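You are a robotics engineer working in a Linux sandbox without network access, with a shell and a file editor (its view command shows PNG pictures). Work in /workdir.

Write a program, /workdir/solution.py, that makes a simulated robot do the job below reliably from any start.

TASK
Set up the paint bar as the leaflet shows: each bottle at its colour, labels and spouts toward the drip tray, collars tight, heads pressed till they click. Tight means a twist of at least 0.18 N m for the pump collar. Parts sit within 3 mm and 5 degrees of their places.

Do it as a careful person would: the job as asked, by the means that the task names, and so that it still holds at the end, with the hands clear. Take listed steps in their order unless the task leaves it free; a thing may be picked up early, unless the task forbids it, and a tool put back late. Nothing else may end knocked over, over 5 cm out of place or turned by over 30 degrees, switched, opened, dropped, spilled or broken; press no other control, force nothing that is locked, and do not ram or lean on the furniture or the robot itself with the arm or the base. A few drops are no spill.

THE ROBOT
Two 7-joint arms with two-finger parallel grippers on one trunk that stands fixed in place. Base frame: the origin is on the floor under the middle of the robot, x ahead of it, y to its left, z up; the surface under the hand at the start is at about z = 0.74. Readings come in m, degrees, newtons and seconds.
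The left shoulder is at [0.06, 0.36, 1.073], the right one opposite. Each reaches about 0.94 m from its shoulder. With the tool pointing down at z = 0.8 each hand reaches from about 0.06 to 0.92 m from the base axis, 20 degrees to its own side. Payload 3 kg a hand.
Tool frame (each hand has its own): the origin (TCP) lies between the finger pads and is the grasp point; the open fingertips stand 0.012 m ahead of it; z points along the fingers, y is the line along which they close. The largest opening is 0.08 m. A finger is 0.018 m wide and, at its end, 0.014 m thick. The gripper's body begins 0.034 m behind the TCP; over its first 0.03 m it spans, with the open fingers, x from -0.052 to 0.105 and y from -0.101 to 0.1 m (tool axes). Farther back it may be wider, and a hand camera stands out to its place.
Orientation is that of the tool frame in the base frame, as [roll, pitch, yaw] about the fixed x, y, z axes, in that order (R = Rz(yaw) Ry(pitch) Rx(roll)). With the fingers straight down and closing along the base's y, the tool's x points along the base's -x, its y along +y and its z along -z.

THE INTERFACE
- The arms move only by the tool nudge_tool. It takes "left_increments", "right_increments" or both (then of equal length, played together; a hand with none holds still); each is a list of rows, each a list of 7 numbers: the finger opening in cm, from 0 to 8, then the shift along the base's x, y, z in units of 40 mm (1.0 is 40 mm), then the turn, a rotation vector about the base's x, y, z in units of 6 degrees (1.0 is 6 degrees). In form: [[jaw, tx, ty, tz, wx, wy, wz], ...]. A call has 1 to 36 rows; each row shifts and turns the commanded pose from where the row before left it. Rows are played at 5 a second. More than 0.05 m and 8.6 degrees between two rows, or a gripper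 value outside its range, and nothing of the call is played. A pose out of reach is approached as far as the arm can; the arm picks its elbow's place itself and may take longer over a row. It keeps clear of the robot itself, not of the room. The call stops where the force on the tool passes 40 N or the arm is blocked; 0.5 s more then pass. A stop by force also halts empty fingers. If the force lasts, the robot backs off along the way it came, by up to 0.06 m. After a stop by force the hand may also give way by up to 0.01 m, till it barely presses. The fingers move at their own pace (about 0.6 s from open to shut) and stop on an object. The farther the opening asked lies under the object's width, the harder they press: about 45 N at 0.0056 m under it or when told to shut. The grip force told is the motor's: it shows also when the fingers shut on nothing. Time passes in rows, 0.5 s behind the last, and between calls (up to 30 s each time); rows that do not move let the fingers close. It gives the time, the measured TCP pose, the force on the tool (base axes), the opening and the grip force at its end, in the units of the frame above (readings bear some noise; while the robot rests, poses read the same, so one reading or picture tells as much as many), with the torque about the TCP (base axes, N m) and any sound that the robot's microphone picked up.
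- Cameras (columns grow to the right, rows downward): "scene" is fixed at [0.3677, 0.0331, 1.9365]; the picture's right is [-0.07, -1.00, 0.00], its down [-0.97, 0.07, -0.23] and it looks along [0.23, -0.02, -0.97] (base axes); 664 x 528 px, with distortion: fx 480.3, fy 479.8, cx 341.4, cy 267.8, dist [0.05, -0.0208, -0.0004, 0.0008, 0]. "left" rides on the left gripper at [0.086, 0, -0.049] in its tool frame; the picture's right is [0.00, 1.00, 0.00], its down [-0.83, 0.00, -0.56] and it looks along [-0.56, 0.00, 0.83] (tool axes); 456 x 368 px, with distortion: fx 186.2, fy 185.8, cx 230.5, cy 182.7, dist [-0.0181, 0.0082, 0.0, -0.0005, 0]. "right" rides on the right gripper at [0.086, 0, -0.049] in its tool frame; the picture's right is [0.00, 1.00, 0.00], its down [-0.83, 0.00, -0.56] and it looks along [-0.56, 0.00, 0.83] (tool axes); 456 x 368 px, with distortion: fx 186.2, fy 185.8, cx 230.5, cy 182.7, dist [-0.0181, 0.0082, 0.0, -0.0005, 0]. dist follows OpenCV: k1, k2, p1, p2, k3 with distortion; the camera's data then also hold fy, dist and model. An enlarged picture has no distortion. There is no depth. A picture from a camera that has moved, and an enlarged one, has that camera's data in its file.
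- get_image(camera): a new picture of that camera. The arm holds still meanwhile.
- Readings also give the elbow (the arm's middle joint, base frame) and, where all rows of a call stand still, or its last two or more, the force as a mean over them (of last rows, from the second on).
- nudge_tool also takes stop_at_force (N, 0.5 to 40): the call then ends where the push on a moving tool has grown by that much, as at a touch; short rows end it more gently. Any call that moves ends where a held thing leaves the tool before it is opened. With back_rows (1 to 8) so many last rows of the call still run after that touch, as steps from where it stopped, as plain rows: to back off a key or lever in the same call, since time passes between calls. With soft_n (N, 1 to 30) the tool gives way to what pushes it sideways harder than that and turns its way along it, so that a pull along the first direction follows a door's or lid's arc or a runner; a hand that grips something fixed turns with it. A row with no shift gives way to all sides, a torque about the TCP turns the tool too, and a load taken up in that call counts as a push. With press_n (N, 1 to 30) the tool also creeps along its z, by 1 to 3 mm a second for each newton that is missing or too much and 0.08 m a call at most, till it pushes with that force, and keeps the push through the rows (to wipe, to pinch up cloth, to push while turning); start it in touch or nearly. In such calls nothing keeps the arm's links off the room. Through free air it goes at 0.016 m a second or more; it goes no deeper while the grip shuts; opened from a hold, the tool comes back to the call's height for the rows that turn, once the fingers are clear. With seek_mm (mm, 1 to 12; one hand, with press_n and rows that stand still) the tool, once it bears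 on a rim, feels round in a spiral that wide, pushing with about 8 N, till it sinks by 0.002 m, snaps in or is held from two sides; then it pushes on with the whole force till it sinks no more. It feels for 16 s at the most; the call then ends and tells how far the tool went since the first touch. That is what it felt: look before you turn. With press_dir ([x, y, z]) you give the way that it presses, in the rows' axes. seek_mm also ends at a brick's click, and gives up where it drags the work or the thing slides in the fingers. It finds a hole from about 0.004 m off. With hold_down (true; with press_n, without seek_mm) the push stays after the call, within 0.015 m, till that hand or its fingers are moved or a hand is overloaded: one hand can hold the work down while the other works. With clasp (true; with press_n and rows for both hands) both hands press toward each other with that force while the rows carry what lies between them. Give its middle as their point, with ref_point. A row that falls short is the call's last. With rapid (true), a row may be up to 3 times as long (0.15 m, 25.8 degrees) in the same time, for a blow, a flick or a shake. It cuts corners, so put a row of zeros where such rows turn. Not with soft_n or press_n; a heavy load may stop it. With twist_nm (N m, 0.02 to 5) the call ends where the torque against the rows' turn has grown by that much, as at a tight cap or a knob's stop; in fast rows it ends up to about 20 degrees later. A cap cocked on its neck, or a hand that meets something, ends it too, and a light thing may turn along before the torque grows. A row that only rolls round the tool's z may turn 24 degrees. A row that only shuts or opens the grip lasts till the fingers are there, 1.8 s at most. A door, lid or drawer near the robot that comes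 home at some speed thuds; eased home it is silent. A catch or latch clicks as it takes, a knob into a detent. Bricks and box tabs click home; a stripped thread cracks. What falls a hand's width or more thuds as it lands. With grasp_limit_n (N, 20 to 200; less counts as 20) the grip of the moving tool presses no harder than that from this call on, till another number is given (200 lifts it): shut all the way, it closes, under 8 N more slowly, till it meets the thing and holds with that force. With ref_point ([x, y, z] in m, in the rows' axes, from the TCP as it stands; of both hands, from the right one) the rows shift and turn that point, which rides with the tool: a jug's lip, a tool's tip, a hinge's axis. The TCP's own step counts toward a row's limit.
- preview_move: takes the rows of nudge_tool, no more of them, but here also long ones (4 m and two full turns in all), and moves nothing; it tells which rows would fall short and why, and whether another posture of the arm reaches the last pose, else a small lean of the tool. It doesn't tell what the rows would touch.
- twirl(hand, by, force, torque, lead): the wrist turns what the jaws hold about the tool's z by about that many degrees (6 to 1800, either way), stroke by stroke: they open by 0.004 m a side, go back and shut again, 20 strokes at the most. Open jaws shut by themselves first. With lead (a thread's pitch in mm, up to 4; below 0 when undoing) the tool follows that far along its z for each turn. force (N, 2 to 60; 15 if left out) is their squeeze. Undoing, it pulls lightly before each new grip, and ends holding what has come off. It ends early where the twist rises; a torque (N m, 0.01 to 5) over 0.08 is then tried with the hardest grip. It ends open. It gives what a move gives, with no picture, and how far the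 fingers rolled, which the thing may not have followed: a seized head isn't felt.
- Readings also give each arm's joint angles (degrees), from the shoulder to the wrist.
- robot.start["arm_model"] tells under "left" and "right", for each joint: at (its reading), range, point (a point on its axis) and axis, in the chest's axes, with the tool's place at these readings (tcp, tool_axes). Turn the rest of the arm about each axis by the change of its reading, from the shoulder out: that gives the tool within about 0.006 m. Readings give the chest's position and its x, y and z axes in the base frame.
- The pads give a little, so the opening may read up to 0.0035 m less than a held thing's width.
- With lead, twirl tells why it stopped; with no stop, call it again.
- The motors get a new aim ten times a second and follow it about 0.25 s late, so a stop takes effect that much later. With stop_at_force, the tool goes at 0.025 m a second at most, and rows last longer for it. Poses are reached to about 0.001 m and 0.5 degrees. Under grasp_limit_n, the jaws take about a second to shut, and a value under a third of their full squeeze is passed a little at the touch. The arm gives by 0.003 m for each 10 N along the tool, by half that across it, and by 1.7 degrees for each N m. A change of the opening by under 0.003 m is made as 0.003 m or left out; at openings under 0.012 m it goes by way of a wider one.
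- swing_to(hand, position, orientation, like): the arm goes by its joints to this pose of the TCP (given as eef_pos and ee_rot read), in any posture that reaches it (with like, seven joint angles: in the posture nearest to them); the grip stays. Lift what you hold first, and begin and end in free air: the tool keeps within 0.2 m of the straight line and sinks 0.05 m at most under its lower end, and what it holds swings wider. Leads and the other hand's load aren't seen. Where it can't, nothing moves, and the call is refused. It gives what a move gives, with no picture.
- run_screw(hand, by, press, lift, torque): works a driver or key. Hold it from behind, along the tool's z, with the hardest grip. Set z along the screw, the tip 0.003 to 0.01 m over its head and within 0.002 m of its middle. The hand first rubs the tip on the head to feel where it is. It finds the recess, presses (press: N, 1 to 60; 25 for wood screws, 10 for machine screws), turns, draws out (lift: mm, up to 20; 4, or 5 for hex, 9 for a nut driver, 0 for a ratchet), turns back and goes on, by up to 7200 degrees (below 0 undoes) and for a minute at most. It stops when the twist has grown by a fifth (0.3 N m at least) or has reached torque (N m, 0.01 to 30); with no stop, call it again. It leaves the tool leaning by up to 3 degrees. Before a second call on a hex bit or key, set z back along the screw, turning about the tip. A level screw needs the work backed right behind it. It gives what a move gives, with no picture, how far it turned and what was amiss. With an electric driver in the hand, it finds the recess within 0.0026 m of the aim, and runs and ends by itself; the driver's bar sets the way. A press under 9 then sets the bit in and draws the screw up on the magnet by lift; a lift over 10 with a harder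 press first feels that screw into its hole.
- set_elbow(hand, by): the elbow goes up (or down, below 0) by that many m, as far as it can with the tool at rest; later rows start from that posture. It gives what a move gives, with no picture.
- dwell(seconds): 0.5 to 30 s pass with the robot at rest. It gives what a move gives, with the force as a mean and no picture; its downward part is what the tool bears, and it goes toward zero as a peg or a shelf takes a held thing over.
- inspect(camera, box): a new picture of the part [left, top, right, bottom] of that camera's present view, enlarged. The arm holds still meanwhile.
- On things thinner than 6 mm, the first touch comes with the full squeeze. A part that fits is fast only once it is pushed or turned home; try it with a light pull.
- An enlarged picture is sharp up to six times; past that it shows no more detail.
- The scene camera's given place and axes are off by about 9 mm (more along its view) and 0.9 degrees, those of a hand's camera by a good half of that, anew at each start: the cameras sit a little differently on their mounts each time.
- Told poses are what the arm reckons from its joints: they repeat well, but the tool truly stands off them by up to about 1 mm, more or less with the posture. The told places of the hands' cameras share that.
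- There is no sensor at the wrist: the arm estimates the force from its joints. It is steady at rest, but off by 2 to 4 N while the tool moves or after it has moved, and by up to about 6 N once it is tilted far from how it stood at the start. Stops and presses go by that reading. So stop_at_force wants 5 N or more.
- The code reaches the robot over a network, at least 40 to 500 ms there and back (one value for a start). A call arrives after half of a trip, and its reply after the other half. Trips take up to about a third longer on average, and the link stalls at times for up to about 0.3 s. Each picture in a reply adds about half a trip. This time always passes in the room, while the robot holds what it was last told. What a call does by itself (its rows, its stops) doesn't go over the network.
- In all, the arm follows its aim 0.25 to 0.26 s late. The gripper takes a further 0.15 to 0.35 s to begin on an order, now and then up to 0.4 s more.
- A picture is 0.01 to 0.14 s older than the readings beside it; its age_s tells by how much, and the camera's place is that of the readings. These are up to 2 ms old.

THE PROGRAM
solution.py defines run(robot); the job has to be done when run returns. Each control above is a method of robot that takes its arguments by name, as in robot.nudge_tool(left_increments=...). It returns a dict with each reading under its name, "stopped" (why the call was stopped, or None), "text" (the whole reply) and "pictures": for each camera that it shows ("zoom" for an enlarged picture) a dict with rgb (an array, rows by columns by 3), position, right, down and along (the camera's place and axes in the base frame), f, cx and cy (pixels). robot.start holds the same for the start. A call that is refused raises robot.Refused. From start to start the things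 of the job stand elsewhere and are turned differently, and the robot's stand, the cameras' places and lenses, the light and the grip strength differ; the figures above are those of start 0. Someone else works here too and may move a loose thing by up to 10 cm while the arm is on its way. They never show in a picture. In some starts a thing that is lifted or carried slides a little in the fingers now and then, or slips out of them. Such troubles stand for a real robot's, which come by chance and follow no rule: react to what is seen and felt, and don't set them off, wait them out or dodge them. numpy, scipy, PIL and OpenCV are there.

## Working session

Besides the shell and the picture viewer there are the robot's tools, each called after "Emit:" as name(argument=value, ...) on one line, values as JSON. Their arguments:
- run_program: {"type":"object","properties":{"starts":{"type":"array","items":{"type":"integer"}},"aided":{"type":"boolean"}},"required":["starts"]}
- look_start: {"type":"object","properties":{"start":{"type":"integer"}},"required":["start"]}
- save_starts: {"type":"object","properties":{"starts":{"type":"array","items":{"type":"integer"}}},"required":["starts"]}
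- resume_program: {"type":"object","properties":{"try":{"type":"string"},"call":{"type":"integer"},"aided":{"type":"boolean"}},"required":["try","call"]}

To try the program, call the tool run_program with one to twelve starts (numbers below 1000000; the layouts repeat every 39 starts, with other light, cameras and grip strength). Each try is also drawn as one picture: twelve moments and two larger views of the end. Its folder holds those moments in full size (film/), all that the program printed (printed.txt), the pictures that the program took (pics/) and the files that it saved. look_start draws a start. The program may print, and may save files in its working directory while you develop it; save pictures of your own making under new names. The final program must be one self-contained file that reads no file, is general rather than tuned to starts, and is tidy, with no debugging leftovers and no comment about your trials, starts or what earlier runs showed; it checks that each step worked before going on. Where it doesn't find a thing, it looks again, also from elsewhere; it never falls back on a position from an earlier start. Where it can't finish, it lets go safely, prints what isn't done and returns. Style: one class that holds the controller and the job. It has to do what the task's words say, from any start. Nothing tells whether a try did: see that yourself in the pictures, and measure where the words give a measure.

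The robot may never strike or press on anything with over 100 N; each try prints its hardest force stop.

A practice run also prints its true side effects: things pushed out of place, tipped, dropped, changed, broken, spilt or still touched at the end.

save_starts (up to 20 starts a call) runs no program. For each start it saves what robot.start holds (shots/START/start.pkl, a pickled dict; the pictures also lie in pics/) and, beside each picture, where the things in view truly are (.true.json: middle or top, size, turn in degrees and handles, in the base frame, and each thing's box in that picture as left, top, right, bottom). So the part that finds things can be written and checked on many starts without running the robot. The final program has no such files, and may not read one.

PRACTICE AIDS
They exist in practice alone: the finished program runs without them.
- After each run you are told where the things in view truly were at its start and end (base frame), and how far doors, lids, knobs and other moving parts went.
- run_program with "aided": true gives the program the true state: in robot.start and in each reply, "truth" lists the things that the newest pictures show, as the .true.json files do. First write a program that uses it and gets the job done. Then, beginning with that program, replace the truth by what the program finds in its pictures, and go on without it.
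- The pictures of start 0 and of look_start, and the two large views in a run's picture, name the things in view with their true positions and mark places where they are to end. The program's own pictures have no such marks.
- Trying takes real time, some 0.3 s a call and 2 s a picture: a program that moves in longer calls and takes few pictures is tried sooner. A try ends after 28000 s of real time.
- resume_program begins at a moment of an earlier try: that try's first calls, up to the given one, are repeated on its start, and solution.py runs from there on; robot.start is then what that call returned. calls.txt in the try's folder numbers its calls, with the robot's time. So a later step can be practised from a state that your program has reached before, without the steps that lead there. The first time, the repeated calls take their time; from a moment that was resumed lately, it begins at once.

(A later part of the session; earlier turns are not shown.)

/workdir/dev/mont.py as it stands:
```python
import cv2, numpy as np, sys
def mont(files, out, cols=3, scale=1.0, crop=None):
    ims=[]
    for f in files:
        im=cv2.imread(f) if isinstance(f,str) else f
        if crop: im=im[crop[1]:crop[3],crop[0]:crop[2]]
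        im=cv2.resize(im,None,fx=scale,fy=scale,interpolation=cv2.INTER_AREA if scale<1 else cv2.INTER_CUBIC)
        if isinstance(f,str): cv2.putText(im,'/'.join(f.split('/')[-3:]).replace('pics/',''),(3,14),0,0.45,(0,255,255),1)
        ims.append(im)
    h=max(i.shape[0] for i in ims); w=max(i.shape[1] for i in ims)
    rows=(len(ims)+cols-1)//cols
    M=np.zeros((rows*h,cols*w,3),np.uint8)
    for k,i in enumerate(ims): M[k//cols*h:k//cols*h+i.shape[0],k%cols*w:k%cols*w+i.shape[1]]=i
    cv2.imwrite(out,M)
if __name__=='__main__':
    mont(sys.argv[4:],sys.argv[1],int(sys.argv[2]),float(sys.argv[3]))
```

```bash
cd /workdir; sed -n 1,420p dev/p2_job.py
```

```text
# ---------------------------------------------------------------------------- grips and room

HANDS = {"left": 1, "right": -1}
ALL_ROUND = range(0, 360, 30)

# Where on a part the TCP goes, the headings and leans of the tool, the opening before, the width held
# and how much less the grip is liked.
GRIPS = {
    "stand": [((0, 3.8, 34), (0, 180), (0, 15, 30, -15), 30, 10.7, 0)]
             + [((x, 30, 34), (90, 270), (0, 12), 44, 24, 0.5) for x in (-37, 37)],
    "tray": [((0, y, 20), (0, 180), (0, 15, 30), 18, 3, 0) for y in (-24.4, 24.4)]
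            + [((x, 0, 20), (90, 270), (0, 15), 18, 3, 1.5) for x in (-106.4, 106.4)],
    "grate": [((x, 0, 23), (90, 270), (0, 15, 30), 20, 3.6, 0) for x in (-37, 37)]
             + [((x, 0, 28), (0, 180), (0, 15), 38, 24, 5) for x in (-37, 37)],
    "bottle": [((0, 0, 104), ALL_ROUND, (0, 15, 30), 50, 26.5, 0)],
    "barrel": [((0, 0, 17), ALL_ROUND, (0, 12, 24, 36), 36, 14, 0)],
    "collar": [((0, 0, 19), range(0, 360, 15), (0,), 52, 35, 0)],
    "head": [((0, 0, 22), (90, 270), (0, 12, 24), 46, 27, 0), ((0, 0, 22), (65, 115, 245, 295), (0, 12, 24), 46, 27, 1)],
}
DRAG_GRIPS = ([((x, 34, 34), (90, 270), (0, 12), 40, 19, 0) for x in (-108.5, 108.5)]
              + [((x, y, 34), (0, 180), (0, 15, 30), 30, 10.7, 1) for x in POCKETS for y in (3.8, 64.6)])


def aimed(point, heading, lean=0.0):
    """A tool pose with the fingers down, the camera looking along the heading and leaning that way."""
    return shift(*point) @ turn(z=heading) @ turn(y=-lean) @ np.diag([-1.0, 1.0, -1.0, 1.0])


def heading_of(tool):
    return np.degrees(np.arctan2(-tool[..., 1, 0] - tool[..., 0, 1], tool[..., 1, 1] - tool[..., 0, 0]))


def make_grips(table):
    grips = []
    for point, headings, leans, opening, width, cost in table:
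        for heading, lean in itertools.product(headings, leans):
            rise = 12 * np.cos(np.radians(lean)) + 10.5 * abs(np.sin(np.radians(lean))) - 12
            grips.append(SimpleNamespace(pose=aimed(point + rise * UP, heading, lean), opening=opening, width=width,
                                         cost=cost + abs(lean) / 12))
    return grips


@functools.lru_cache
def surface(kind):
    """Points on a part's edges and flat ends."""
    points = []
    for is_round, low, high in SOLIDS[kind]:
        if is_round:
            points += [ring(radius, z, 12)[0][0] for radius in (high[0], high[0] / 2) for z in (low[2], high[2])]
            continue
        for gaps in ((6, 999, 999), (999, 6, 999), (999, 999, 12), (18, 18, 999)):
            ticks = [np.linspace(a, b, int((b - a) / gap) + 2) for a, b, gap in zip(low, high, gaps)]
            points.append(np.array(list(itertools.product(*ticks))))
    return np.vstack(points)


def gap_to(points, solids):
    """The least distance from the points to the solids."""
    least = 99.0
    for is_round, low, high in solids if len(points) else []:
        outside = np.maximum(low - points, points - high)
        if is_round:
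            outside[:, :2] = np.c_[np.hypot(points[:, 0], points[:, 1]) - high[0], -np.ones(len(points))]
        least = min(least, np.sqrt((np.maximum(outside, 0.0) ** 2).sum(1).min()))
    return least


def lowest(pose, solids):
    return carry(pose, np.vstack([corners(solid) for solid in solids]))[:, 2].min()


def room_for(tool, opening, obstacles):
    """How far the gripper's body and its fingers stay from the obstacle points and the table."""
    points = carry(inverse(tool), obstacles)
    points = points[(np.abs(points[:, :2]) < 140).all(1) & (points[:, 2] < 40)]
    solids = [(is_round, np.r_[low[:2], min(low[2], -100)], high) for is_round, low, high in gripper_solids(opening)]
    return [min(gap_to(points, group), lowest(tool, group) - TABLE) for group in (solids[:6], solids[6:])]


# ---------------------------------------------------------------------------- the controller and the job

FLAT = (5, 5, 2, 0.05, 0.05, 5)
TILTED = (5, 5, 5, 8, 8, 5)
SEEN = 0.5
PITCH = 3.0


class PaintBar:
    """Finds the parts with the hand cameras and puts them together in the leaflet's order."""

    def __init__(self, robot):
        self.robot, self.reading = robot, robot.start
        self.openings = dict.fromkeys(HANDS, 80.0)
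        self.lenses = {hand: robot.start["pictures"][hand] for hand in HANDS}
        self.mounts = {hand: inverse(self.tool(hand)) @ self.told_camera(self.lenses[hand]) for hand in HANDS}
        self.slack = dict.fromkeys(HANDS, 6.0)
        chest = np.array(robot.start["chest position"])
        self.shoulders = {hand: 1000 * (chest + robot.start["arm_model"][hand]["point"][0]) for hand in HANDS}
        self.things = []
        self.stand, self.board, self.leaflet, self.tray, self.grate = (
            self.add(kind) for kind in ("stand", "board", "leaflet", "tray", "grate"))
        self.bottles = [self.add("bottle", paint) for paint in PAINTS]
        self.collars = [self.add("collar") for _ in PAINTS]
        self.barrels = [self.add("barrel", base=self.board, pose=shift(x, 92.5, 96)) for x in RACK_PLACES]
        self.heads = [self.add("head", base=self.board, pose=shift(x, 12.5, 20)) for x in RACK_PLACES]
        self.pockets = {}

    # ------------------------------------------------------------------------ what is where

    def add(self, kind, paint=None, base=None, pose=None):
        """A thing's pose is counted from its base: another thing, a hand or, with none, the robot."""
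        thing = SimpleNamespace(number=len(self.things), kind=kind, paint=paint, base=base, pose=pose, done=False,
                                name=f"{paint} {kind}" if paint else kind, shots=[])
        self.things.append(thing)
        return thing

    def frame(self, base):
        if base is None:
            return np.eye(4)
        return self.tool(base) if isinstance(base, str) else self.where(base)

    def where(self, thing):
        return self.frame(thing.base) @ thing.pose

    def set_where(self, thing, pose):
        thing.pose = inverse(self.frame(thing.base)) @ pose

    def rebase(self, thing, base):
        pose = self.where(thing)
        thing.base = base
        self.set_where(thing, pose)

    def root(self, thing):
        return self.root(thing.base) if isinstance(thing.base, SimpleNamespace) else thing

    def held(self, hand):
        return next((thing for thing in self.things if thing.base == hand), None)

    def others(self, *left_out):
        """The things that have been found and are in no hand."""
        return [thing for thing in self.things if self.root(thing).pose is not None
                and not isinstance(thing.base, str) and not any(thing is other for other in left_out)]

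    def obstacles(self, *left_out):
        return np.vstack([carry(self.where(thing), surface(thing.kind)) for thing in self.others(*left_out)]
                         + [np.zeros((1, 3))])

    def safe_height(self):
        return 18 + max([TABLE + 136] + [carry(self.where(thing), surface(thing.kind))[:, 2].max()
                                         for thing in self.others(self.leaflet)])

    # ------------------------------------------------------------------------ moving the arms

    def tool(self, hand):
        pose = shift(*(1000 * np.array(self.reading[hand + "_eef_pos"])))
        pose[:3, :3] = Rotation.from_euler("xyz", self.reading[hand + "_ee_rot"], degrees=True).as_matrix()
        return pose

    def width(self, hand):
        return 1000 * self.reading[hand + "_width"]

    def posture(self, hand, tool):
        """The wrist's distance from the shoulder, the heading at the middle of its roll, and the roll."""
        arm, fingers = tool[..., :3, 3] - self.shoulders[hand], tool[..., :3, 2]
        flange = arm - 207 * fingers
        along = (flange * fingers).sum(-1)
        reach = np.hypot(along, np.linalg.norm(np.cross(flange, fingers), axis=-1) - 88)
        middle = np.degrees(np.arctan2(arm[..., 1], arm[..., 0])) - 45 * HANDS[hand]
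        return reach, middle, wrap(heading_of(tool) - middle)

    def strain(self, hand, tool):
        """How awkward a tool pose is for the arm; infinite where it is out of reach."""
        reach, _, roll = self.posture(hand, tool)
        cost = (np.maximum(reach - 660, 0) / 22) ** 2 + (np.maximum(np.abs(roll) - 110, 0) / 25) ** 2
        return np.where((reach < 710) & (reach > 240) & (np.abs(roll) < 148), cost, np.inf)

    def route(self, hand, start, goal, pace, spin=8.0):
        """Poses from start to goal, turning the way that keeps the wrist within its range."""
        ends = []
        for pose in (start, goal):
            heading = sum(self.posture(hand, pose)[1:])
            ends.append(np.r_[pose[:3, 3], heading, rotvec(pose @ inverse(aimed((0, 0, 0), heading)))])
        span = ends[1] - ends[0]
        count = np.ceil(max(np.linalg.norm(span[:3]) / pace, (abs(span[3]) + np.linalg.norm(span[4:])) / spin))
        return [shift(*value[:3]) @ turn(*value[4:]) @ aimed((0, 0, 0), value[3])
                for value in np.linspace(*ends, int(count) + 1)[1:]]

    def drive(self, hand, poses, opening=None, rest=1, **guard):
        """Leads the tool through the poses.  False if something stopped it."""
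        if opening is not None:
            self.openings[hand] = opening
        steps = [difference(pose, before) for before, pose in zip([self.tool(hand)] + poses, poses)]
        rows = [[self.openings[hand] / 10] + (step / (40, 40, 40, 6, 6, 6)).tolist()
                for step in steps + [np.zeros(6)] * rest]
        for first in range(0, len(rows), 36):
            self.reading = self.robot.nudge_tool(**{hand + "_increments": rows[first:first + 36]}, **guard)
            if self.reading["stopped"]:
                return False
        return True

    def move(self, hand, goal, pace, **options):
        return self.drive(hand, self.route(hand, self.tool(hand), goal, pace), **options)

    def rise(self, hand, height, pace=10):
        if not self.move(hand, self.within_reach(hand, shift(z=height) @ self.tool(hand)), pace):
            raise RuntimeError("the hand was stopped on its way up")

    def settle(self, hand, goal):
        """A short move in free air, corrected until the readings agree with the goal."""
        for _ in range(3):
            miss = difference(goal, self.tool(hand))
            if np.linalg.norm(miss[:3]) < 0.35 and np.linalg.norm(miss[3:]) < 0.2:
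                return
            if not self.move(hand, goal, 8):
                raise RuntimeError("the hand was stopped above its goal")
        if np.linalg.norm(difference(goal, self.tool(hand))[:3]) > 2:
            raise RuntimeError("the arm falls short of its goal")

    def lower(self, hand, goal, pace=3.0, force=7):
        """Goes to the goal gently, ending at a touch.  Returns how far above it the tool is."""
        self.move(hand, goal, pace, stop_at_force=force)
        return self.tool(hand)[2, 3] - goal[2, 3]

    def set_jaws(self, hand, opening):
        self.drive(hand, [], opening=opening, rest=3)

    def within_reach(self, hand, tool):
        inward = unit((self.shoulders[hand] - tool[:3, 3]) * (1, 1, 0))
        while self.posture(hand, tool)[0] > 712:
            tool = shift(*(2 * inward)) @ tool
        return tool

    def underside(self, hand, tool):
        """The height of the lowest point of the gripper and what it holds."""
        load = self.held(hand)
        heights = [lowest(tool, gripper_solids(self.openings[hand]))]
        return min(heights + ([lowest(tool @ load.pose, SOLIDS[load.kind])] if load else []))

    def room_along(self, hand, poses):
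        obstacles, load = self.obstacles(), self.held(hand)
        gaps = [min(room_for(pose, self.openings[hand], obstacles)) for pose in poses]
        if load:
            gaps += [gap_to(carry(inverse(pose @ load.pose), obstacles), SOLIDS[load.kind]) for pose in poses]
        return min(gaps, default=99.0)

    def travel(self, hand, goal, opening=None, height=None):
        """Goes up, across above all things, and down to the goal."""
        if opening is not None:
            self.openings[hand] = opening
        start, pace = self.tool(hand), 25 if self.held(hand) else 40
        for extra in range(0, 181, 20):
            floor = (height or self.safe_height()) + extra
            up, over = (self.within_reach(hand, shift(z=max(0, floor - self.underside(hand, pose))) @ pose)
                        for pose in (start, goal))
            across = self.route(hand, up, over, pace)
            if self.room_along(hand, across[::2]) > 9:
                break
        if not self.drive(hand, self.route(hand, start, up, pace) + across + self.route(hand, over, goal, 15)):
            raise RuntimeError("the hand was stopped on its way")

    def park(self, hand):
        goal = aimed((380, 500 * HANDS[hand], TABLE + 380), 0)
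        if np.linalg.norm(self.tool(hand)[:3, 3] - goal[:3, 3]) > 20:
            self.travel(hand, goal)

    def use(self, hand):
        """Gets the other hand out of the way."""
        self.park(next(other for other in HANDS if other != hand))

    # ------------------------------------------------------------------------ looking

    @staticmethod
    def told_camera(picture):
        pose = shift(*(1000 * np.array(picture["position"])))
        pose[:3, :3] = Rotation.from_matrix(np.c_[picture["right"], picture["down"], picture["along"]]).as_matrix()
        return pose

    def camera(self, shot):
        return shot.tool @ self.mounts[shot.hand]

    def shoot(self, hand, things=(), margin=14.0):
        """A picture from where the hand is: enlarged round the things, or whole."""
        if things:
            lens = self.lenses[hand]
            size = np.array(lens["rgb"].shape[1::-1])
            points = carry(inverse(self.tool(hand) @ self.mounts[hand]),
                           np.vstack([carry(self.where(thing), surface(thing.kind)) for thing in things]))
            depth = np.maximum(points[:, 2:], 40.0)
            low, high = (np.clip((lens["cx"], lens["cy"]) + lens["f"] * bound((points[:, :2] + pad) / depth, axis=0),
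                                 0, size) for bound, pad in ((np.min, -margin), (np.max, margin)))
            half = max(((high - low) / size).max(), 1 / 6) * size / 2
            middle = np.clip((low + high) / 2, half, size - half)
            reply = self.robot.inspect(camera=hand, box=np.rint(np.r_[middle - half, middle + half]).astype(int).tolist())
        else:
            reply = self.robot.get_image(camera=hand)
        self.reading = {**self.reading, **reply}
        shot = make_shot(reply["pictures"]["zoom" if things else hand], hand, self.tool(hand), self.width(hand),
                         self.mounts[hand], self.slack[hand])
        load = self.held(hand)
        shot.load = [(load, self.where(load))] if load else []
        return shot

    def views(self, thing, shots):
        """Each shot with its camera and the solids that may hide the thing in it."""
        near = [(other, self.where(other)) for other in self.others(thing, self.leaflet)
                if np.linalg.norm(self.where(other)[:2, 3] - self.where(thing)[:2, 3]) < 280]
        return [(shot, self.camera(shot),
                 [(pose, SOLIDS[other.kind]) for other, pose in near + shot.load if other is not thing])
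                for shot in shots]

    def vantages(self, hand, thing, count, slant=22, sideways=(0,), liked=None):
        """Tool poses from which the camera sees the thing well, from differing sides."""
        points = carry(self.where(thing), surface(thing.kind))
        points = points[points[:, 2] > points[:, 2].max() - 60]
        middle = (points.min(0) + points.max(0)) / 2
        radius = np.linalg.norm(points - middle, axis=1).max()
        points = points[::len(points) // 40 + 1]
        blockers = [(inverse(self.where(other)), SOLIDS[other.kind]) for other in self.others(thing, self.leaflet)
                    if np.linalg.norm(self.where(other)[:2, 3] - middle[:2]) < 230]
        floor, sheet, options = self.safe_height() + 2, carry(self.where(self.leaflet), surface("leaflet")), []
        for heading, lean, aside in itertools.product(range(0, 360, 20), (0, 15, 30), sideways):
            ray = aimed((0, 0, 0), heading, slant + lean)[:3, 2]
            tool = aimed((0, 0, 0), heading, lean)
            tool[:3, 3] = middle - max(150, 2 * radius) * ray + aside * tool[:3, 1] - carry(tool, self.mounts[hand][:3, 3])
            tool = shift(*(-ray * max(0, floor - self.underside(hand, tool)) / -ray[2])) @ tool
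            cost = float(self.strain(hand, tool)) + lean / 10
            if np.isfinite(cost) and min(room_for(tool, 80, sheet)) > 25:
                eye = (tool @ self.mounts[hand])[:3, 3]
                blocked = np.any([hidden(carry(back, points), carry(back, eye), solids) for back, solids in blockers]
                                 + [np.zeros(len(points), bool)], axis=0)
                cost += 10 * blocked.mean() + abs(self.posture(hand, tool)[2] - self.posture(hand, self.tool(hand))[2]) / 150
                cost += 0 if liked is None else abs(wrap(heading - liked)) / 15
                options.append((cost, heading, aside, tool))
        if not options:
            raise RuntimeError(f"the {hand} camera can't get a view of the {thing.name}")
        chosen, apart = [], min(90, 300 / count)
        for number in range(count):
            chosen.append(min(options, key=lambda option: option[0] + 9 * (option[2] != sideways[number % len(sideways)])
                              + sum(8 * max(0, 1 - abs(wrap(option[1] - other[1])) / apart) for other in chosen)))
        return sorted((option[3] for option in chosen), key=lambda tool: self.posture(hand, tool)[2])

    def look_at(self, hand, thing, count, margin=14.0, **wishes):
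        self.use(hand)
        shots = []
        for tool in self.vantages(hand, thing, count, **wishes):
            self.travel(hand, tool, opening=None if self.held(hand) else 80)
            shots.append(self.shoot(hand, [thing], margin))
        return shots

    def fit(self, thing, shots, radius, yaws=(0,)):
        """Looks for the thing's outline within radius of where it should be, and takes what it finds."""
        views, pose = self.views(thing, shots), self.where(thing)
        poses, spread = [nudged(pose, (0, 0, 0, 0, 0, yaw)) for yaw in yaws], FLAT
        if thing.kind in ("barrel", "head"):
            spread = (5, 5, 3, 1, 1, 5)
        if thing.kind == "collar" and thing.base is None:
            spread = TILTED
            poses = [shift(*pose[:2, 3], TABLE + z) for z in (0, 6)]
            poses += [shift(*pose[:2, 3], TABLE + 5) @ turn(*(15 * turn(z=way)[:3, 0])) for way in range(0, 360, 45)]
        if radius:
            pose = search_edges(thing.kind, poses, views, radius)
        pose, _, share = fit_edges(thing.kind, pose, views, spread)
        if share > SEEN:
            self.set_where(thing, pose)
            thing.shots = shots
        return share > SEEN

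    def measure(self, hand, thing, radius=10, **wishes):
        yaws = (0,) if thing.kind in ("barrel", "collar") else np.arange(-6, 7, 1.5)
        return self.fit(thing, self.look_at(hand, thing, 2, **wishes), radius, yaws)

    def locate(self, hand, thing):
        """Measures the thing from close by, looking over the whole table again if it isn't there."""
        for _ in range(2):
            if self.measure(hand, thing):
                return
            self.survey()
        if not self.measure(hand, thing, 16, slant=32):
            raise RuntimeError(f"the {thing.name} can't be found")

    def still_there(self, thing, shot):
        """Whether one more picture shows the thing where it was measured; if so it adds to the measure."""
        before = self.where(thing)
        pose, _, share = fit_edges(thing.kind, before, self.views(thing, [shot]), (3, 3, 0.5, 0.5, 0.5, 3), (8, 6, 4, 3, 2))
        return share > SEEN and np.linalg.norm(difference(pose, before)[:3]) < 2 and self.fit(thing, thing.shots + [shot], 0)

    def survey(self, refine=True):
        """Looks over the whole table with both cameras and finds all that lies loose on it."""
        shots = []
        for hand, side in HANDS.items():
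            if self.held(hand) is None:
                self.use(hand)
                for x, y, heading in ((470, 420, 0), (470, 100, 0), (700, 100, 80), (700, 440, -80)):
                    self.travel(hand, aimed((x, side * y, TABLE + 370), side * heading), opening=80)
                    shots.append(self.shoot(hand))
                self.park(hand)
        for shot in shots:
            shot.shares = colour_shares(shot, self.camera(shot))
        loose = [thing for thing in self.things if thing.base is None]
        for kind, paint in dict.fromkeys((thing.kind, thing.paint) for thing in loose):
            self.spot([thing for thing in loose if (thing.kind, thing.paint) == (kind, paint)], shots)
        if refine:
            self.refine(shots)
        return shots

    def spot(self, things, shots):
        """Puts things of one sort at the best matches of their colours."""
        kind = things[0].kind
        yaws = {"bottle": (0,), "collar": (0,), "tray": range(0, 180, 4), "grate": range(0, 180, 4)}.get(kind, range(0, 360, 6))
        score, places, best_yaws = find_pattern(colour_pattern(kind, things[0].paint), shots, list(map(self.camera, shots)),
                                                ((280, 1020), (-640, 680)), yaws)
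        for thing in things:
            peak = np.unravel_index(score.argmax(), score.shape)
            if score[peak] < 0.35:
                raise RuntimeError(f"the {thing.name} is nowhere to be seen")
            thing.pose = shift(*places[peak], TABLE) @ turn(z=best_yaws[peak])
            score[np.linalg.norm(places - places[peak], axis=2) < 32] = -1
```

```bash
cd /workdir; sed -n 421,900p dev/p2_job.py; cat dev/p3_dev.py; cat dev/build.sh
```

```text
    def refine(self, shots):
        for thing in self.things:
            if thing.base is None and thing.kind != "collar":
                yaws = range(0, 90, 6) if thing.kind == "bottle" else np.arange(-6, 7, 1.5)
                self.fit(thing, shots, 70 if thing is self.leaflet else 16, yaws)

    def calibrate(self, hand):
        """Finds how the camera sits on the hand, from views of the stand from many sides."""
        shots = self.look_at(hand, self.stand, 6, margin=25, sideways=(-60, 60))
        views, pose = self.views(self.stand, shots), self.where(self.stand)
        pose[2, 3] = TABLE
        pose = search_edges("stand", [nudged(pose, (0, 0, 0, 0, 0, yaw)) for yaw in np.arange(-6, 7, 1.5)], views, 16)
        pose, correction, share = fit_edges("stand", pose, views, (20, 20, 0.01, 0.01, 0.01, 5),
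                                            (16, 14, 12, 10, 8, 6, 5, 4, 3, 2, 2), [6, 6, 6, 0.7, 0.7, 0.7])
        if share < 0.65:
            raise RuntimeError("the stand isn't where it was seen")
        self.stand.pose, self.mounts[hand], self.slack[hand] = pose, self.mounts[hand] @ correction, 1.5
        return shots

    def read_strips(self, shots):
        """Which pocket bears which colour."""
        evidence = np.zeros((3, 3))
        for shot in shots:
            shares = colour_shares(shot, self.camera(shot))
            for column, x in enumerate(POCKETS):
                points = carry(inverse(self.camera(shot)) @ self.where(self.stand), line((x - 18, 3, 42), (x + 18, 3, 42), 9)[0])
                evidence[:, column] += [sample(shares[paint], project(shot, points)[None]).mean() for paint in PAINTS]
        order = max(itertools.permutations(range(3)), key=lambda order: evidence[range(3), order].sum())
        if evidence[range(3), order].min() < 1:
            raise RuntimeError("the colours on the stand can't be read")
        self.pockets = {paint: POCKETS[column] for paint, column in zip(PAINTS, order)}

    def label_turn(self, bottle, shots):
        """By how much the bottle's frame must be turned for its front to be the label; None if not seen yet."""
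        area = np.array(list(itertools.product(np.linspace(-13, 13, 7), [-24.3], np.linspace(49, 69, 6))))
        paleness = {}
        for quarter in range(0, 360, 90):
            face = self.where(bottle) @ turn(z=quarter)
            points, pale = carry(face, area), []
            for shot, camera, blockers in self.views(bottle, shots):
                if unit(camera[:3, 3] - points.mean(0)) @ face[:3, 1] < -0.25:
                    pixels = project(shot, carry(inverse(camera), points))[None]
                    seen = sample(shot.free, pixels)[0] > 0.99
                    for place, solids in blockers:
                        seen &= ~hidden(carry(inverse(place), points), carry(inverse(place), camera[:3, 3]), solids, -2)
                    colours = sample(shot.image, pixels)[0][seen]
                    pale += list(colours.min(1) > 0.68 * colours.max(1))
            if len(pale) > 20:
                paleness[quarter] = np.mean(pale)
        labels = [quarter for quarter, share in paleness.items() if share > 0.4]
        if len(labels) == 1:
            return labels[0]
        unseen = [quarter for quarter in range(0, 360, 90) if quarter not in paleness]
        return unseen[0] if len(unseen) == 1 and not labels else None

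    def find_label(self, hand, bottle):
        shots = list(bottle.shots)
        for count in (0, 3, 5):
            shots += self.look_at(hand, bottle, count, slant=40) if count else []
            quarter = self.label_turn(bottle, shots)
            if quarter is not None:
                bottle.pose = bottle.pose @ turn(z=quarter)
                return
        raise RuntimeError(f"the label of the {bottle.name} can't be made out")

    # ------------------------------------------------------------------------ planning

    def seats(self):
        """Each part in its turn, with its seat: on what, where, turned how, and the heights above the seat
        at which the part enters and at which it first rests."""
        def seat(base, pose, turns, entry, rest=0.0):
            return SimpleNamespace(base=base, pose=pose, turns=turns, entry=entry, rest=rest)

        yield self.tray, seat(self.stand, shift(0, RECESS_Y, 10), (0, 180), 6)
        yield self.grate, seat(self.tray, shift(z=3), (0, 180), 13)
        for bottle in self.bottles:
            yield bottle, seat(self.stand, shift(self.pockets[bottle.paint], POCKET_Y, 12), (0,), 30)
        for bottle, barrel in zip(self.bottles, self.barrels):
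            yield barrel, seat(bottle, shift(z=112), ALL_ROUND, 85)
        for barrel, collar in zip(self.barrels, self.collars):
            yield collar, seat(barrel, shift(z=-12), ALL_ROUND, 52, 7.5)
        for barrel, head in zip(self.barrels, self.heads):
            yield head, seat(barrel, shift(z=26), (0,), 14, 10.5)

    def goal(self, seat, yaw=0.0):
        """Where a part is to end: upright, and turned like the stand (the grate like its tray)."""
        if seat.base is None:
            return seat.pose
        like = self.tray if seat.base is self.tray else self.stand
        return shift(*(self.where(seat.base) @ seat.pose)[:3, 3]) @ turn(z=yaw_of(self.where(like)) + yaw)

    def plan(self, thing, seat, hands=HANDS, grips=None):
        """The hand, grip and final turn with which the thing is best taken and put on its seat, or None."""
        grips, start = grips or make_grips(GRIPS[thing.kind]), self.where(thing)
        holds = np.array([grip.pose for grip in grips])
        goals = np.array([shift(z=seat.rest) @ self.goal(seat, yaw) for yaw in seat.turns])
        picks, places = start @ holds, goals[None] @ holds[:, None]
        options = []
        for hand in hands:
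            costs = np.maximum(self.strain(hand, picks), self.strain(hand, shift(z=self.lift_for(thing)) @ picks))[:, None]
            costs = costs + np.maximum(self.strain(hand, places), self.strain(hand, shift(z=seat.entry - seat.rest + 20) @ places))
            costs += np.abs(self.posture(hand, picks)[2][:, None] - self.posture(hand, places)[2]) / 200
            costs += np.array([grip.cost for grip in grips])[:, None]
            options += [(costs[index], hand, index) for index in zip(*np.nonzero(np.isfinite(costs)))]
        obstacles, best, weighed = self.obstacles(thing), None, 0

        @functools.lru_cache(None)
        def crowding(number, place=None):
            tool = picks[number] if place is None else places[number, place]
            body, fingers = np.min([room_for(shift(z=z) @ tool, grips[number].opening, obstacles) for z in (0, 30)], axis=0)
            return (max(0, 22 - body) / 7) ** 2 + (max(0, 5 - fingers) / 3) ** 2 if body > 4 and fingers > 0.5 else np.inf

        for cost, hand, (number, place) in sorted(options):
            if best and (cost > best.cost or weighed > 12):
                break
            if np.isfinite(crowding(number)) and np.isfinite(crowding(number, place)):
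                cost, weighed = cost + crowding(number) + crowding(number, place), weighed + 1
                if best is None or cost < best.cost:
                    best = SimpleNamespace(cost=cost, hand=hand, grip=grips[number], yaw=seat.turns[place])
        return best

    @staticmethod
    def lift_for(thing):
        return 100 if thing.kind == "barrel" else 30

    def trouble_at(self, place):
        """How awkward the whole job would be with the stand at that place."""
        kept = [(thing.base, thing.pose) for thing in self.things]
        self.stand.pose, total = place, 0.0
        for thing, seat in self.seats():
            plan = self.plan(thing, seat)
            total += plan.cost if plan else 60
            thing.base, thing.pose = seat.base, seat.pose
        for thing, (base, pose) in zip(self.things, kept):
            thing.base, thing.pose = base, pose
        return total

    def stand_places(self):
        """Free places for the stand that both arms reach, the likeliest first."""
        start, obstacles = self.where(self.stand), self.obstacles(self.stand)
        obstacles = np.unique(np.rint(obstacles[:, :2] / 6) * 6, axis=0)
        tools = np.array([aimed((x, POCKET_Y, 190), 0) for x in POCKETS])
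        ranked = []
        for x, y, yaw in itertools.product(range(440, 781, 20), range(-200, 201, 20), range(-90, 91, 15)):
            place = shift(x, y, TABLE) @ turn(z=yaw_of(start) + yaw)
            reach = max(self.posture(hand, place @ tools)[0].max() for hand in HANDS)
            if reach < 700:
                gap = np.maximum(np.abs((obstacles - (x, y)) @ place[:2, :2]) - (118, 70), 0)
                gap = np.sqrt((gap ** 2).sum(1).min())
                if gap > 12:
                    effort = np.linalg.norm(place[:2, 3] - start[:2, 3]) / 60 + abs(yaw) / 25
                    ranked.append((effort + (max(0, reach - 650) / 12) ** 2 + (max(0, 60 - gap) / 12) ** 2, effort, place))
        chosen = []
        for _, effort, place in sorted(ranked, key=lambda item: item[0]):
            if len(chosen) < 5 and all(np.abs(difference(place, other) / (45, 45, 1, 1, 1, 25)).max() > 1 for _, other in chosen):
                chosen.append((effort, place))
        return chosen

    # ------------------------------------------------------------------------ taking and putting

    def take(self, thing, plan):
        hand, grip = plan.hand, plan.grip
        top = carry(self.where(thing), surface(thing.kind))[:, 2].max()
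        clear = top - (self.where(thing) @ grip.pose)[2, 3] + 18
        self.travel(hand, shift(z=clear + 25) @ self.where(thing) @ grip.pose, opening=grip.opening)
        if not self.still_there(thing, self.shoot(hand, [thing], 8)):
            raise RuntimeError(f"the {thing.name} has moved")
        target = self.where(thing) @ grip.pose
        self.settle(hand, shift(z=clear) @ target)
        if self.lower(hand, target, 5) > 2:
            raise RuntimeError(f"the fingers met something above the {thing.name}")
        self.settle(hand, target)
        self.set_jaws(hand, 0)
        if not max(grip.width - 4, 0.8) < self.width(hand) < grip.width + 2.5:
            raise RuntimeError(f"the fingers missed the {thing.name}")
        self.rebase(thing, hand)

    def check_hold(self, hand, thing, shot):
        """Measures how the thing lies between the fingers."""
        views, axes = self.views(thing, [shot]), self.tool(hand)[:3, :3]
        pose, _, share = fit_edges(thing.kind, self.where(thing), views, (0.7, 0.5, 0.4, 0.7, 1, 0.7), axes=axes)
        if share < SEEN:
            raise RuntimeError(f"the {thing.name} has shifted in the fingers")
        self.set_where(thing, pose)

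    def put(self, thing, seat, plan):
        """Carries the thing over its seat, looks at both, and lowers it until it rests."""
        hand = plan.hand

        def tool_for(height):
            return shift(z=height) @ self.goal(seat, plan.yaw) @ inverse(thing.pose)

        for _ in range(4):
            self.travel(hand, tool_for(seat.entry + 20))
            self.check_hold(hand, thing, self.shoot(hand, [thing], 8))
            if not self.still_there(seat.base, self.shoot(hand, [seat.base], 8)):
                self.locate(hand, seat.base)
                continue
            self.settle(hand, tool_for(seat.entry + 4))
            if self.lower(hand, tool_for(seat.rest + 3)) < 1.5 and self.lower(hand, tool_for(seat.rest - 1), 1.5) < 3:
                return
            self.move(hand, tool_for(seat.entry + 20), 8)
        raise RuntimeError(f"the {thing.name} doesn't go into its place")

    def release(self, hand, opening, base=None):
        thing = self.held(hand)
        if thing:
            self.rebase(thing, base)
        self.set_jaws(hand, opening)
        self.rise(hand, 50)

    def twist(self, hand):
        return self.reading[hand + "_ft_torque"][2]

    def tighten(self, hand, collar):
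        """Screws the collar down stroke by stroke until it resists firmly."""
        centre = self.where(collar.base)[:3, 3] + 11 * UP
        middle = self.posture(hand, aimed(centre, 0))[1]
        for stroke in range(6):
            self.set_jaws(hand, 44)
            start = aimed(centre + (2.5 if stroke == 0 else 0) * UP, middle + 144)
            self.move(hand, start, 5)
            self.settle(hand, start)
            idle = self.twist(hand)
            self.set_jaws(hand, 0)
            if abs(self.width(hand) - 34) > 3:
                raise RuntimeError("the collar isn't between the fingers")
            pace, turned = 8 if stroke < 2 else 3, 0.0
            while turned < 280:
                poses = [shift(z=-PITCH * angle / 360) @ start @ turn(z=angle) for angle in np.arange(turned + pace, 288.1, pace)]
                if self.drive(hand, poses, twist_nm=0.2):
                    break
                for _ in range(8):
                    if self.twist(hand) - idle > 0.32:
                        self.drive(hand, [self.tool(hand) @ turn(z=-3)])
                        return
                    if self.twist(hand) - idle < 0.1:
                        break
                    self.drive(hand, [self.tool(hand) @ turn(z=1.5)], rest=2)
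                turned = max(turned + pace, 144 - self.posture(hand, self.tool(hand))[2])
        raise RuntimeError("the collar doesn't get tight")

    def press(self, hand):
        """Presses straight down until a click is heard."""
        for _ in range(14):
            going = self.drive(hand, [shift(z=-2) @ self.tool(hand)])
            if "snap" in self.reading["text"] or "click" in self.reading["text"]:
                return
            if not going or self.reading[hand + "_wrist_force"][2] > 37:
                break
        raise RuntimeError("the head doesn't click")

    def check_seat(self, hand, thing, seat, yaw):
        liked = yaw_of(self.where(self.stand)) + 90 if thing.kind == "bottle" else None
        self.set_where(thing, self.goal(seat, yaw))
        found = self.measure(hand, thing, 4, liked=liked, slant=35 if thing.kind == "bottle" else 26)
        miss = difference(self.where(thing), self.goal(seat, yaw))
        if not found or np.linalg.norm(miss[:2]) > 2.5 or abs(miss[2]) > 2 or (len(seat.turns) < 3 and abs(miss[5]) > 3.5):
            raise RuntimeError(f"the {thing.name} doesn't sit right")

    def install(self, thing, seat):
        plan = self.plan(thing, seat)
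        hand = plan.hand if plan else min(HANDS, key=lambda hand: np.linalg.norm(self.where(thing)[:3, 3] - self.shoulders[hand]))
        self.locate(hand, seat.base)
        self.locate(hand, thing)
        if thing.kind == "bottle":
            self.find_label(hand, thing)
        plan = self.plan(thing, seat, [hand])
        if plan is None:
            raise RuntimeError(f"there is no way to take the {thing.name} to its place")
        self.take(thing, plan)
        self.rise(hand, self.lift_for(thing), 6)
        self.put(thing, seat, plan)
        if thing.kind == "collar":
            self.rebase(thing, seat.base)
            self.tighten(hand, thing)
        if thing.kind == "head":
            self.press(hand)
        self.release(hand, plan.grip.opening, seat.base)
        self.check_seat(hand, thing, seat, plan.yaw)

    # ------------------------------------------------------------------------ the job

    def shift_stand(self, place):
        seat = SimpleNamespace(base=None, pose=place, turns=(0,), entry=0, rest=0)
        plan = self.plan(self.stand, seat)
        if plan is None:
            raise RuntimeError("the stand is out of reach")
        hand = plan.hand
        self.locate(hand, self.stand)
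        self.take(self.stand, plan)
        self.rise(hand, 12, 3)
        self.travel(hand, shift(z=12) @ place @ inverse(self.stand.pose), height=TABLE + 12)
        self.lower(hand, shift(z=-1) @ place @ inverse(self.stand.pose), 2, 14)
        self.release(hand, plan.grip.opening)

    def set_up(self):
        shots = self.survey(refine=False)
        for hand in HANDS:
            close = self.calibrate(hand)
        self.read_strips(close)
        self.refine(shots)
        options = [(self.trouble_at(place) + effort + 6, place) for effort, place in self.stand_places()]
        cost, place = min(options + [(self.trouble_at(self.stand.pose), None)], key=lambda option: option[0])
        if place is not None:
            self.shift_stand(place)
            for hand in HANDS:
                self.calibrate(hand)

    def run(self):
        try:
            self.set_up()
            for thing, seat in self.seats():
                self.install(thing, seat)
                thing.done = True
        except (RuntimeError, self.robot.Refused) as trouble:
            print("Stopped:", trouble)
            return
        for hand in HANDS:
            self.park(hand)


def run(robot):
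    PaintBar(robot).run()


# ======== development only ========
import time as _time, pickle as _pickle, traceback as _tb, os as _os
np.set_printoptions(suppress=True, precision=1, linewidth=220)
_OUT = open('out.txt', 'w'); _S = SimpleNamespace(truth=[], n=0, t=0, depth=0, calls=0, job=None, fits=[])
def _log(*a): print(f'{_S.calls:3d} {_S.t:5.0f} ' + ' ' * _S.depth, *a, file=_OUT, flush=True)
_OFF = dict(stand=(0,0,21),tray=(0,0,8),grate=(0,0,12.5),bottle=(0,0,56),barrel=(0,0,-22.5),collar=(0,0,8.5),head=(0,-25,14),board=(0,0,48),leaflet=(0,0,133))
def _vs(kind, pose):
    c = carry(pose, _OFF[kind]); ts = [t for t in _S.truth if (kind in t['name'] if kind != 'stand' else t['name'].endswith('stand'))]
    if not ts: return ''
    t = min(ts, key=lambda t: np.linalg.norm(np.array(t['centre']) * 1000 - c))
    sym = dict(tray=180, grate=180, bottle=90).get(kind, 360)
    y = '' if kind in ('barrel', 'collar') else f" dyaw {(yaw_of(pose) - t['yaw'] + sym / 2) % sym - sym / 2:.1f}"
    return f"err {c - np.array(t['centre']) * 1000}{y} tilt {tilt_of(pose):.1f}/{t['tilt']}"
class _Robot:
    def __init__(s, r): s.r = r; s.start = r.start; s.Refused = r.Refused
    def __getattr__(s, name):
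        def call(**k):
            _S.calls += 1; r = getattr(s.r, name)(**k); _S.t = r.get('t', _S.t)
            for t in r.get('truth') or []:
                _S.truth = [o for o in _S.truth if not (o['name'] == t['name'] and (not o['name'].startswith('pump') or np.linalg.norm(np.subtract(o['centre'], t['centre'])) < .02))] + [t]
            heard = [x for x in r['text'].split('\n') if x.startswith('heard')]
            if name == 'nudge_tool':
                h = 'left' if 'left_increments' in k else 'right'
                if r['stopped'] or heard or 'twist_nm' in k or 'stop_at_force' in k or _S.loud:
                    _log('  .', h, len(k[h + '_increments']), np.array(r[h + '_eef_pos']) * 1000, 'F', r[h + '_wrist_force'], 'T', r[h + '_ft_torque'], 'w', r[h + '_width'], (r['stopped'] or '')[:90], heard or '')
            elif heard: _log('  .', heard)
            return r
        return call
_S.loud = False
_fit_edges = fit_edges
def fit_edges(kind, pose, views, *a, **k):
    p, m, q = _fit_edges(kind, pose, views, *a, **k); _S.n += 1
    _log(f'  fit#{_S.n} {kind} n{len(views)} q {q:.2f} at {p[:3, 3]} {yaw_of(p):.1f} step {difference(p, pose)}', _vs(kind, p), *([f'mount {difference(m, np.eye(4)).round(2).tolist()}'] if np.abs(m - np.eye(4)).max() > .01 else []))
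    ims = []
    for shot, cam, bl in views[-3:]:
        im = np.clip(shot.image, 0, 255).astype(np.uint8)[..., ::-1].copy(); im[shot.free < .5] //= 2
        e = edge_samples(kind, p, shot, cam @ m, bl)
        if len(e.pixels):
            g, ok = nearest_edges(shot, e, 2)
            for u, kk in zip(e.pixels, ok & (abs(g) < np.maximum(1.2, .4 * e.scale))): cv2.circle(im, tuple((u * 8).round().astype(int).tolist()), 8, (0, 255, 0) if kk else (0, 0, 255), -1, cv2.LINE_AA, 3)
        ims.append(cv2.resize(im, (456, 368)))
    cv2.imwrite(f'fit{_S.n:03d}.jpg', np.hstack(ims), [1, 88])
    return p, m, q
def _short(v):
    if isinstance(v, SimpleNamespace):
        if hasattr(v, 'grip'): return f'plan({v.hand} cost {v.cost:.1f} at {v.grip.pose[:3, 3]} head {heading_of(v.grip.pose):.0f} lean {180 - tilt_of(v.grip.pose):.0f} yaw {v.yaw})'
        return getattr(v, 'name', '') + str(getattr(v, 'number', ''))
    if isinstance(v, np.ndarray) and v.shape == (4, 4): return f'{v[:3, 3]}/{yaw_of(v):.0f}'
    if isinstance(v, list): return f'[{len(v)}]'
    return f'{v:.1f}' if isinstance(v, float) else str(v)
def _trace(name, loud=False):
    f = getattr(PaintBar, name)
    def g(self, *a, **k):
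        _log(name, *map(_short, a)); _S.depth += 1; was = _S.loud; _S.loud = loud or was
        try: r = f(self, *a, **k)
        except RuntimeError as e:
            if not hasattr(e, 'told'): _log('!!', e); e.told = 1
            raise
        finally: _S.depth -= 1; _S.loud = was
        if r is not None and not isinstance(r, list): _log(' ->', _short(r))
        return r
    setattr(PaintBar, name, g)
for _n in 'survey calibrate install take put check_seat find_label trouble_at shift_stand recover set_aside stand_up drag_stand'.split():
    if hasattr(PaintBar, _n): _trace(_n)
for _n in 'tighten press'.split(): _trace(_n, True)
_shoot = PaintBar.shoot
def _shoot2(self, *a, **k):
    s = _shoot(self, *a, **k); s.call = _S.calls; return s
PaintBar.shoot = _shoot2
def run(robot):
    t0 = _time.time(); job = PaintBar(_Robot(robot))
    try: job.run()
    except Exception: _log(_tb.format_exc()); raise
    finally: _log('end; real', round(_time.time() - t0), 'cpu', round(_time.process_time()))
#!/bin/bash
cd /workdir; if [ "$1" = final ]; then cat dev/p1_vision.py dev/p2_job.py > solution.py; else cat dev/p1_vision.py dev/p2_job.py dev/p3_dev.py > solution.py; fi; python3 -m py_compile solution.py && wc -l solution.py
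```

```bash
cd /workdir; tail -8 runs/013_start14/calls.txt | cut -c1-600; ls runs/013_start14 | head -20; ls runs/013_start14/pics | tail -4; head -40 runs/013_start14/out.txt | cut -c1-200
```

```text
349 753.0 s inspect
350 754.2 s nudge_tool
351 754.6 s inspect
352 756.6 s nudge_tool
353 757.0 s inspect
354 758.3 s nudge_tool
355 759.4 s nudge_tool
356 760.5 s nudge_tool
calls.txt
film
film.png
fit001.jpg
fit002.jpg
fit003.jpg
fit004.jpg
fit005.jpg
fit006.jpg
fit007.jpg
fit008.jpg
fit009.jpg
fit010.jpg
fit011.jpg
fit012.jpg
fit013.jpg
fit014.jpg
fit015.jpg
fit016.jpg
fit017.jpg
397_zoom.json
397_zoom.png
399_zoom.json
399_zoom.png
  0     0  survey
 19    41  calibrate left
 31    73     fit#1 stand n6 q 0.90 at [558.4  29.5 740. ] -65.5 step [-1.6 -4.9 -0.   0.  -0.   0.5] err [-0.6 -0.5 -0. ] dyaw 0.5 tilt 0.0/0 mount [3.87, 1.63, -0.16, 0.32, 0.43, -0.16]
 31    73  calibrate right
 44    98     fit#2 stand n6 q 0.87 at [558.7  29.7 740. ] -65.7 step [ 0.3 -1.4  0.  -0.  -0.  -0.2] err [-0.3 -0.3  0. ] dyaw 0.3 tilt 0.0/0 mount [-0.77, -1.28, 2.75, 0.21, 0.19, 0.1]
 44    98    fit#3 stand n8 q 0.87 at [558.5  29.1 740.4] -65.5 step [-0.2 -0.6  0.4  0.   0.   0.2] err [-0.5 -0.9  0.4] dyaw 0.5 tilt 0.0/0
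 44    98    fit#4 board n8 q 0.76 at [ 692.8 -240.4  739.8] -90.0 step [ 2.4 -0.4 -0.2  0.   0.  -0. ] err [-0.2 -0.4 -0.2] dyaw -0.0 tilt 0.0/0
 44    98    fit#5 leaflet n8 q 0.84 at [947.1 356.4 741.1] -91.6 step [ 3.1  0.4  1.1  0.   0.  -0.1] err [ 2.1 -0.6  1.1] dyaw 0.4 tilt 0.0/0
 44    98    fit#6 tray n8 q 0.77 at [800.7 329.6 737.3] 90.0 step [ 3.1  1.6 -2.7 -0.  -0.   0.5] err [ 0.7 -0.4 -2.7] dyaw 0.0 tilt 0.0/0
 44    98    fit#7 grate n8 q 0.78 at [696.5 362.1 738.1] 85.9 step [-0.3  0.5 -1.9  0.  -0.  -0.6] err [-3.5 -1.9 -1.4] dyaw -2.1 tilt 0.0/0
 44    98    fit#8 bottle n8 q 0.84 at [579.2 359.2 741.3] 85.3 step [ 0.8  0.   1.3 -0.  -0.   1.3] err [ 0.2 -0.8  1.3] dyaw -0.7 tilt 0.0/0
 44    98    fit#9 bottle n8 q 0.88 at [607.7 455.2 740.5] 27.6 step [-0.3 -0.8  0.5 -0.  -0.   3.6] err [-0.3  0.2  0.5] dyaw -1.4 tilt 0.0/0
 44    98    fit#10 bottle n8 q 0.78 at [549.8 276.9 741. ] 5.9 step [ 0.2  0.1  1.  -0.  -0.  -6.1] err [-0.2 -0.1  1. ] dyaw 1.9 tilt 0.0/0
 44    98  trouble_at [560.  60. 740.]/-66
 44    98   -> 21.5
 44    98  trouble_at [500.  40. 740.]/-66
 44    98   -> 21.6
 44    98  trouble_at [560.  60. 740.]/-96
 44    98   -> 22.4
 44    98  trouble_at [560.  60. 740.]/-36
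 44    98   -> 21.7
 44    98  trouble_at [440.  20. 740.]/-66
 44    98   -> 21.7
 44    98  trouble_at [558.5  29.1 740.4]/-66
 44    98   -> 21.5
 44    98  install tray3 
 49   122     fit#11 stand n2 q 0.90 at [558.8  29.7 739.8] -65.6 step [ 0.3 -0.4 -0.6 -0.  -0.  -0. ] err [-0.2 -0.3 -0.2] dyaw 0.4 tilt 0.0/0
 53   130     fit#12 tray n2 q 0.66 at [801.  328.7 737.1] 89.8 step [ 0.3 -0.9 -0.2 -0.  -0.  -0.2] err [ 1.  -1.3 -2.9] dyaw -0.2 tilt 0.0/0
 53   130   take tray3 plan(left cost 2.9 at [106.4   0.   20. ] head -90 lean 0 yaw 180)
 55   134      fit#13 tray n1 q 0.63 at [801.6 327.6 737.5] 90.3 step [ 0.5 -1.1  0.4 -0.  -0.5  0.5] err [ 1.5 -2.4 -2.5] dyaw 0.3 tilt 0.5/0
 55   134      fit#14 tray n3 q 0.60 at [801.1 328.7 737.1] 89.8 step [ 0. -0. -0. -0. -0.  0.] err [ 1.1 -1.3 -2.9] dyaw -0.2 tilt 0.0/0
 57   138      . left 4 [801.5 434.3 757.5] F [-2.7, -1.4, -0.3] T [0.21, -0.17, 0.04] w 0.0184  
 62   145   put tray3  plan(left cost 2.9 at [106.4   0.   20. ] head -90 lean 0 yaw 180)
 64   153      fit#15 tray n1 q 0.77 at [526.6  15.6 775. ] 114.2 step [-0.1 -0.  -0.   0.4 -0.1 -0.2] err [ 1.6  1.5 -1. ] dyaw 0.2 tilt 0.4/1
 65   153      fit#16 stand n1 q 0.82 at [558.7  30.  740.1] -65.5 step [-0.2  0.3  0.3  0.  -0.2  0.1] err [-0.4  0.   0.1] dyaw 0.5 tilt 0.1/0
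 65   153      fit#17 stand n3 q 0.88 at [558.8  29.7 739.9] -65.5 step [-0.   0.   0.1 -0.  -0.   0. ] err [-0.2 -0.3 -0.1] dyaw 0.5 tilt 0.0/0
 69   160      . left 4 [481.1 110.7 772.3] F [-0.7, 1.6, 1.5] T [-0.04, 0.07, 0.15] w 0.0024 stopped in row 4 (left hand): the force on the tool changed by as much as was asked; the c 
 70   162      . left 5 [481.2 110.8 772.1] F [-0.1, 1.1, 0.8] T [0.03, 0.11, 0.01] w 0.0024 stopped in row 4 (left hand): the force on the tool changed by as much as was asked; the c 
 73   167      fit#18 tray n1 q 0.52 at [527.2  14.9 775.7] 114.7 step [ 0.1  0.   0.1  0.3 -0.2 -0. ] err [ 1.2  1.9 -1.3] dyaw -0.3 tilt 0.4/1
 74   167      fit#19 stand n1 q 0.85 at [558.5  29.8 740.1] -65.4 step [-0.3  0.   0.2  0.  -0.2  0.1] err [-0.5 -0.2  0.1] dyaw 0.6 tilt 0.2/0
```

```bash
cd /workdir; python3 dev/mont.py /tmp/m.png 1 1 runs/013_start14/fit082.jpg runs/013_start14/fit084.jpg runs/013_start14/fit081.jpg
```

```text
(no output)
```

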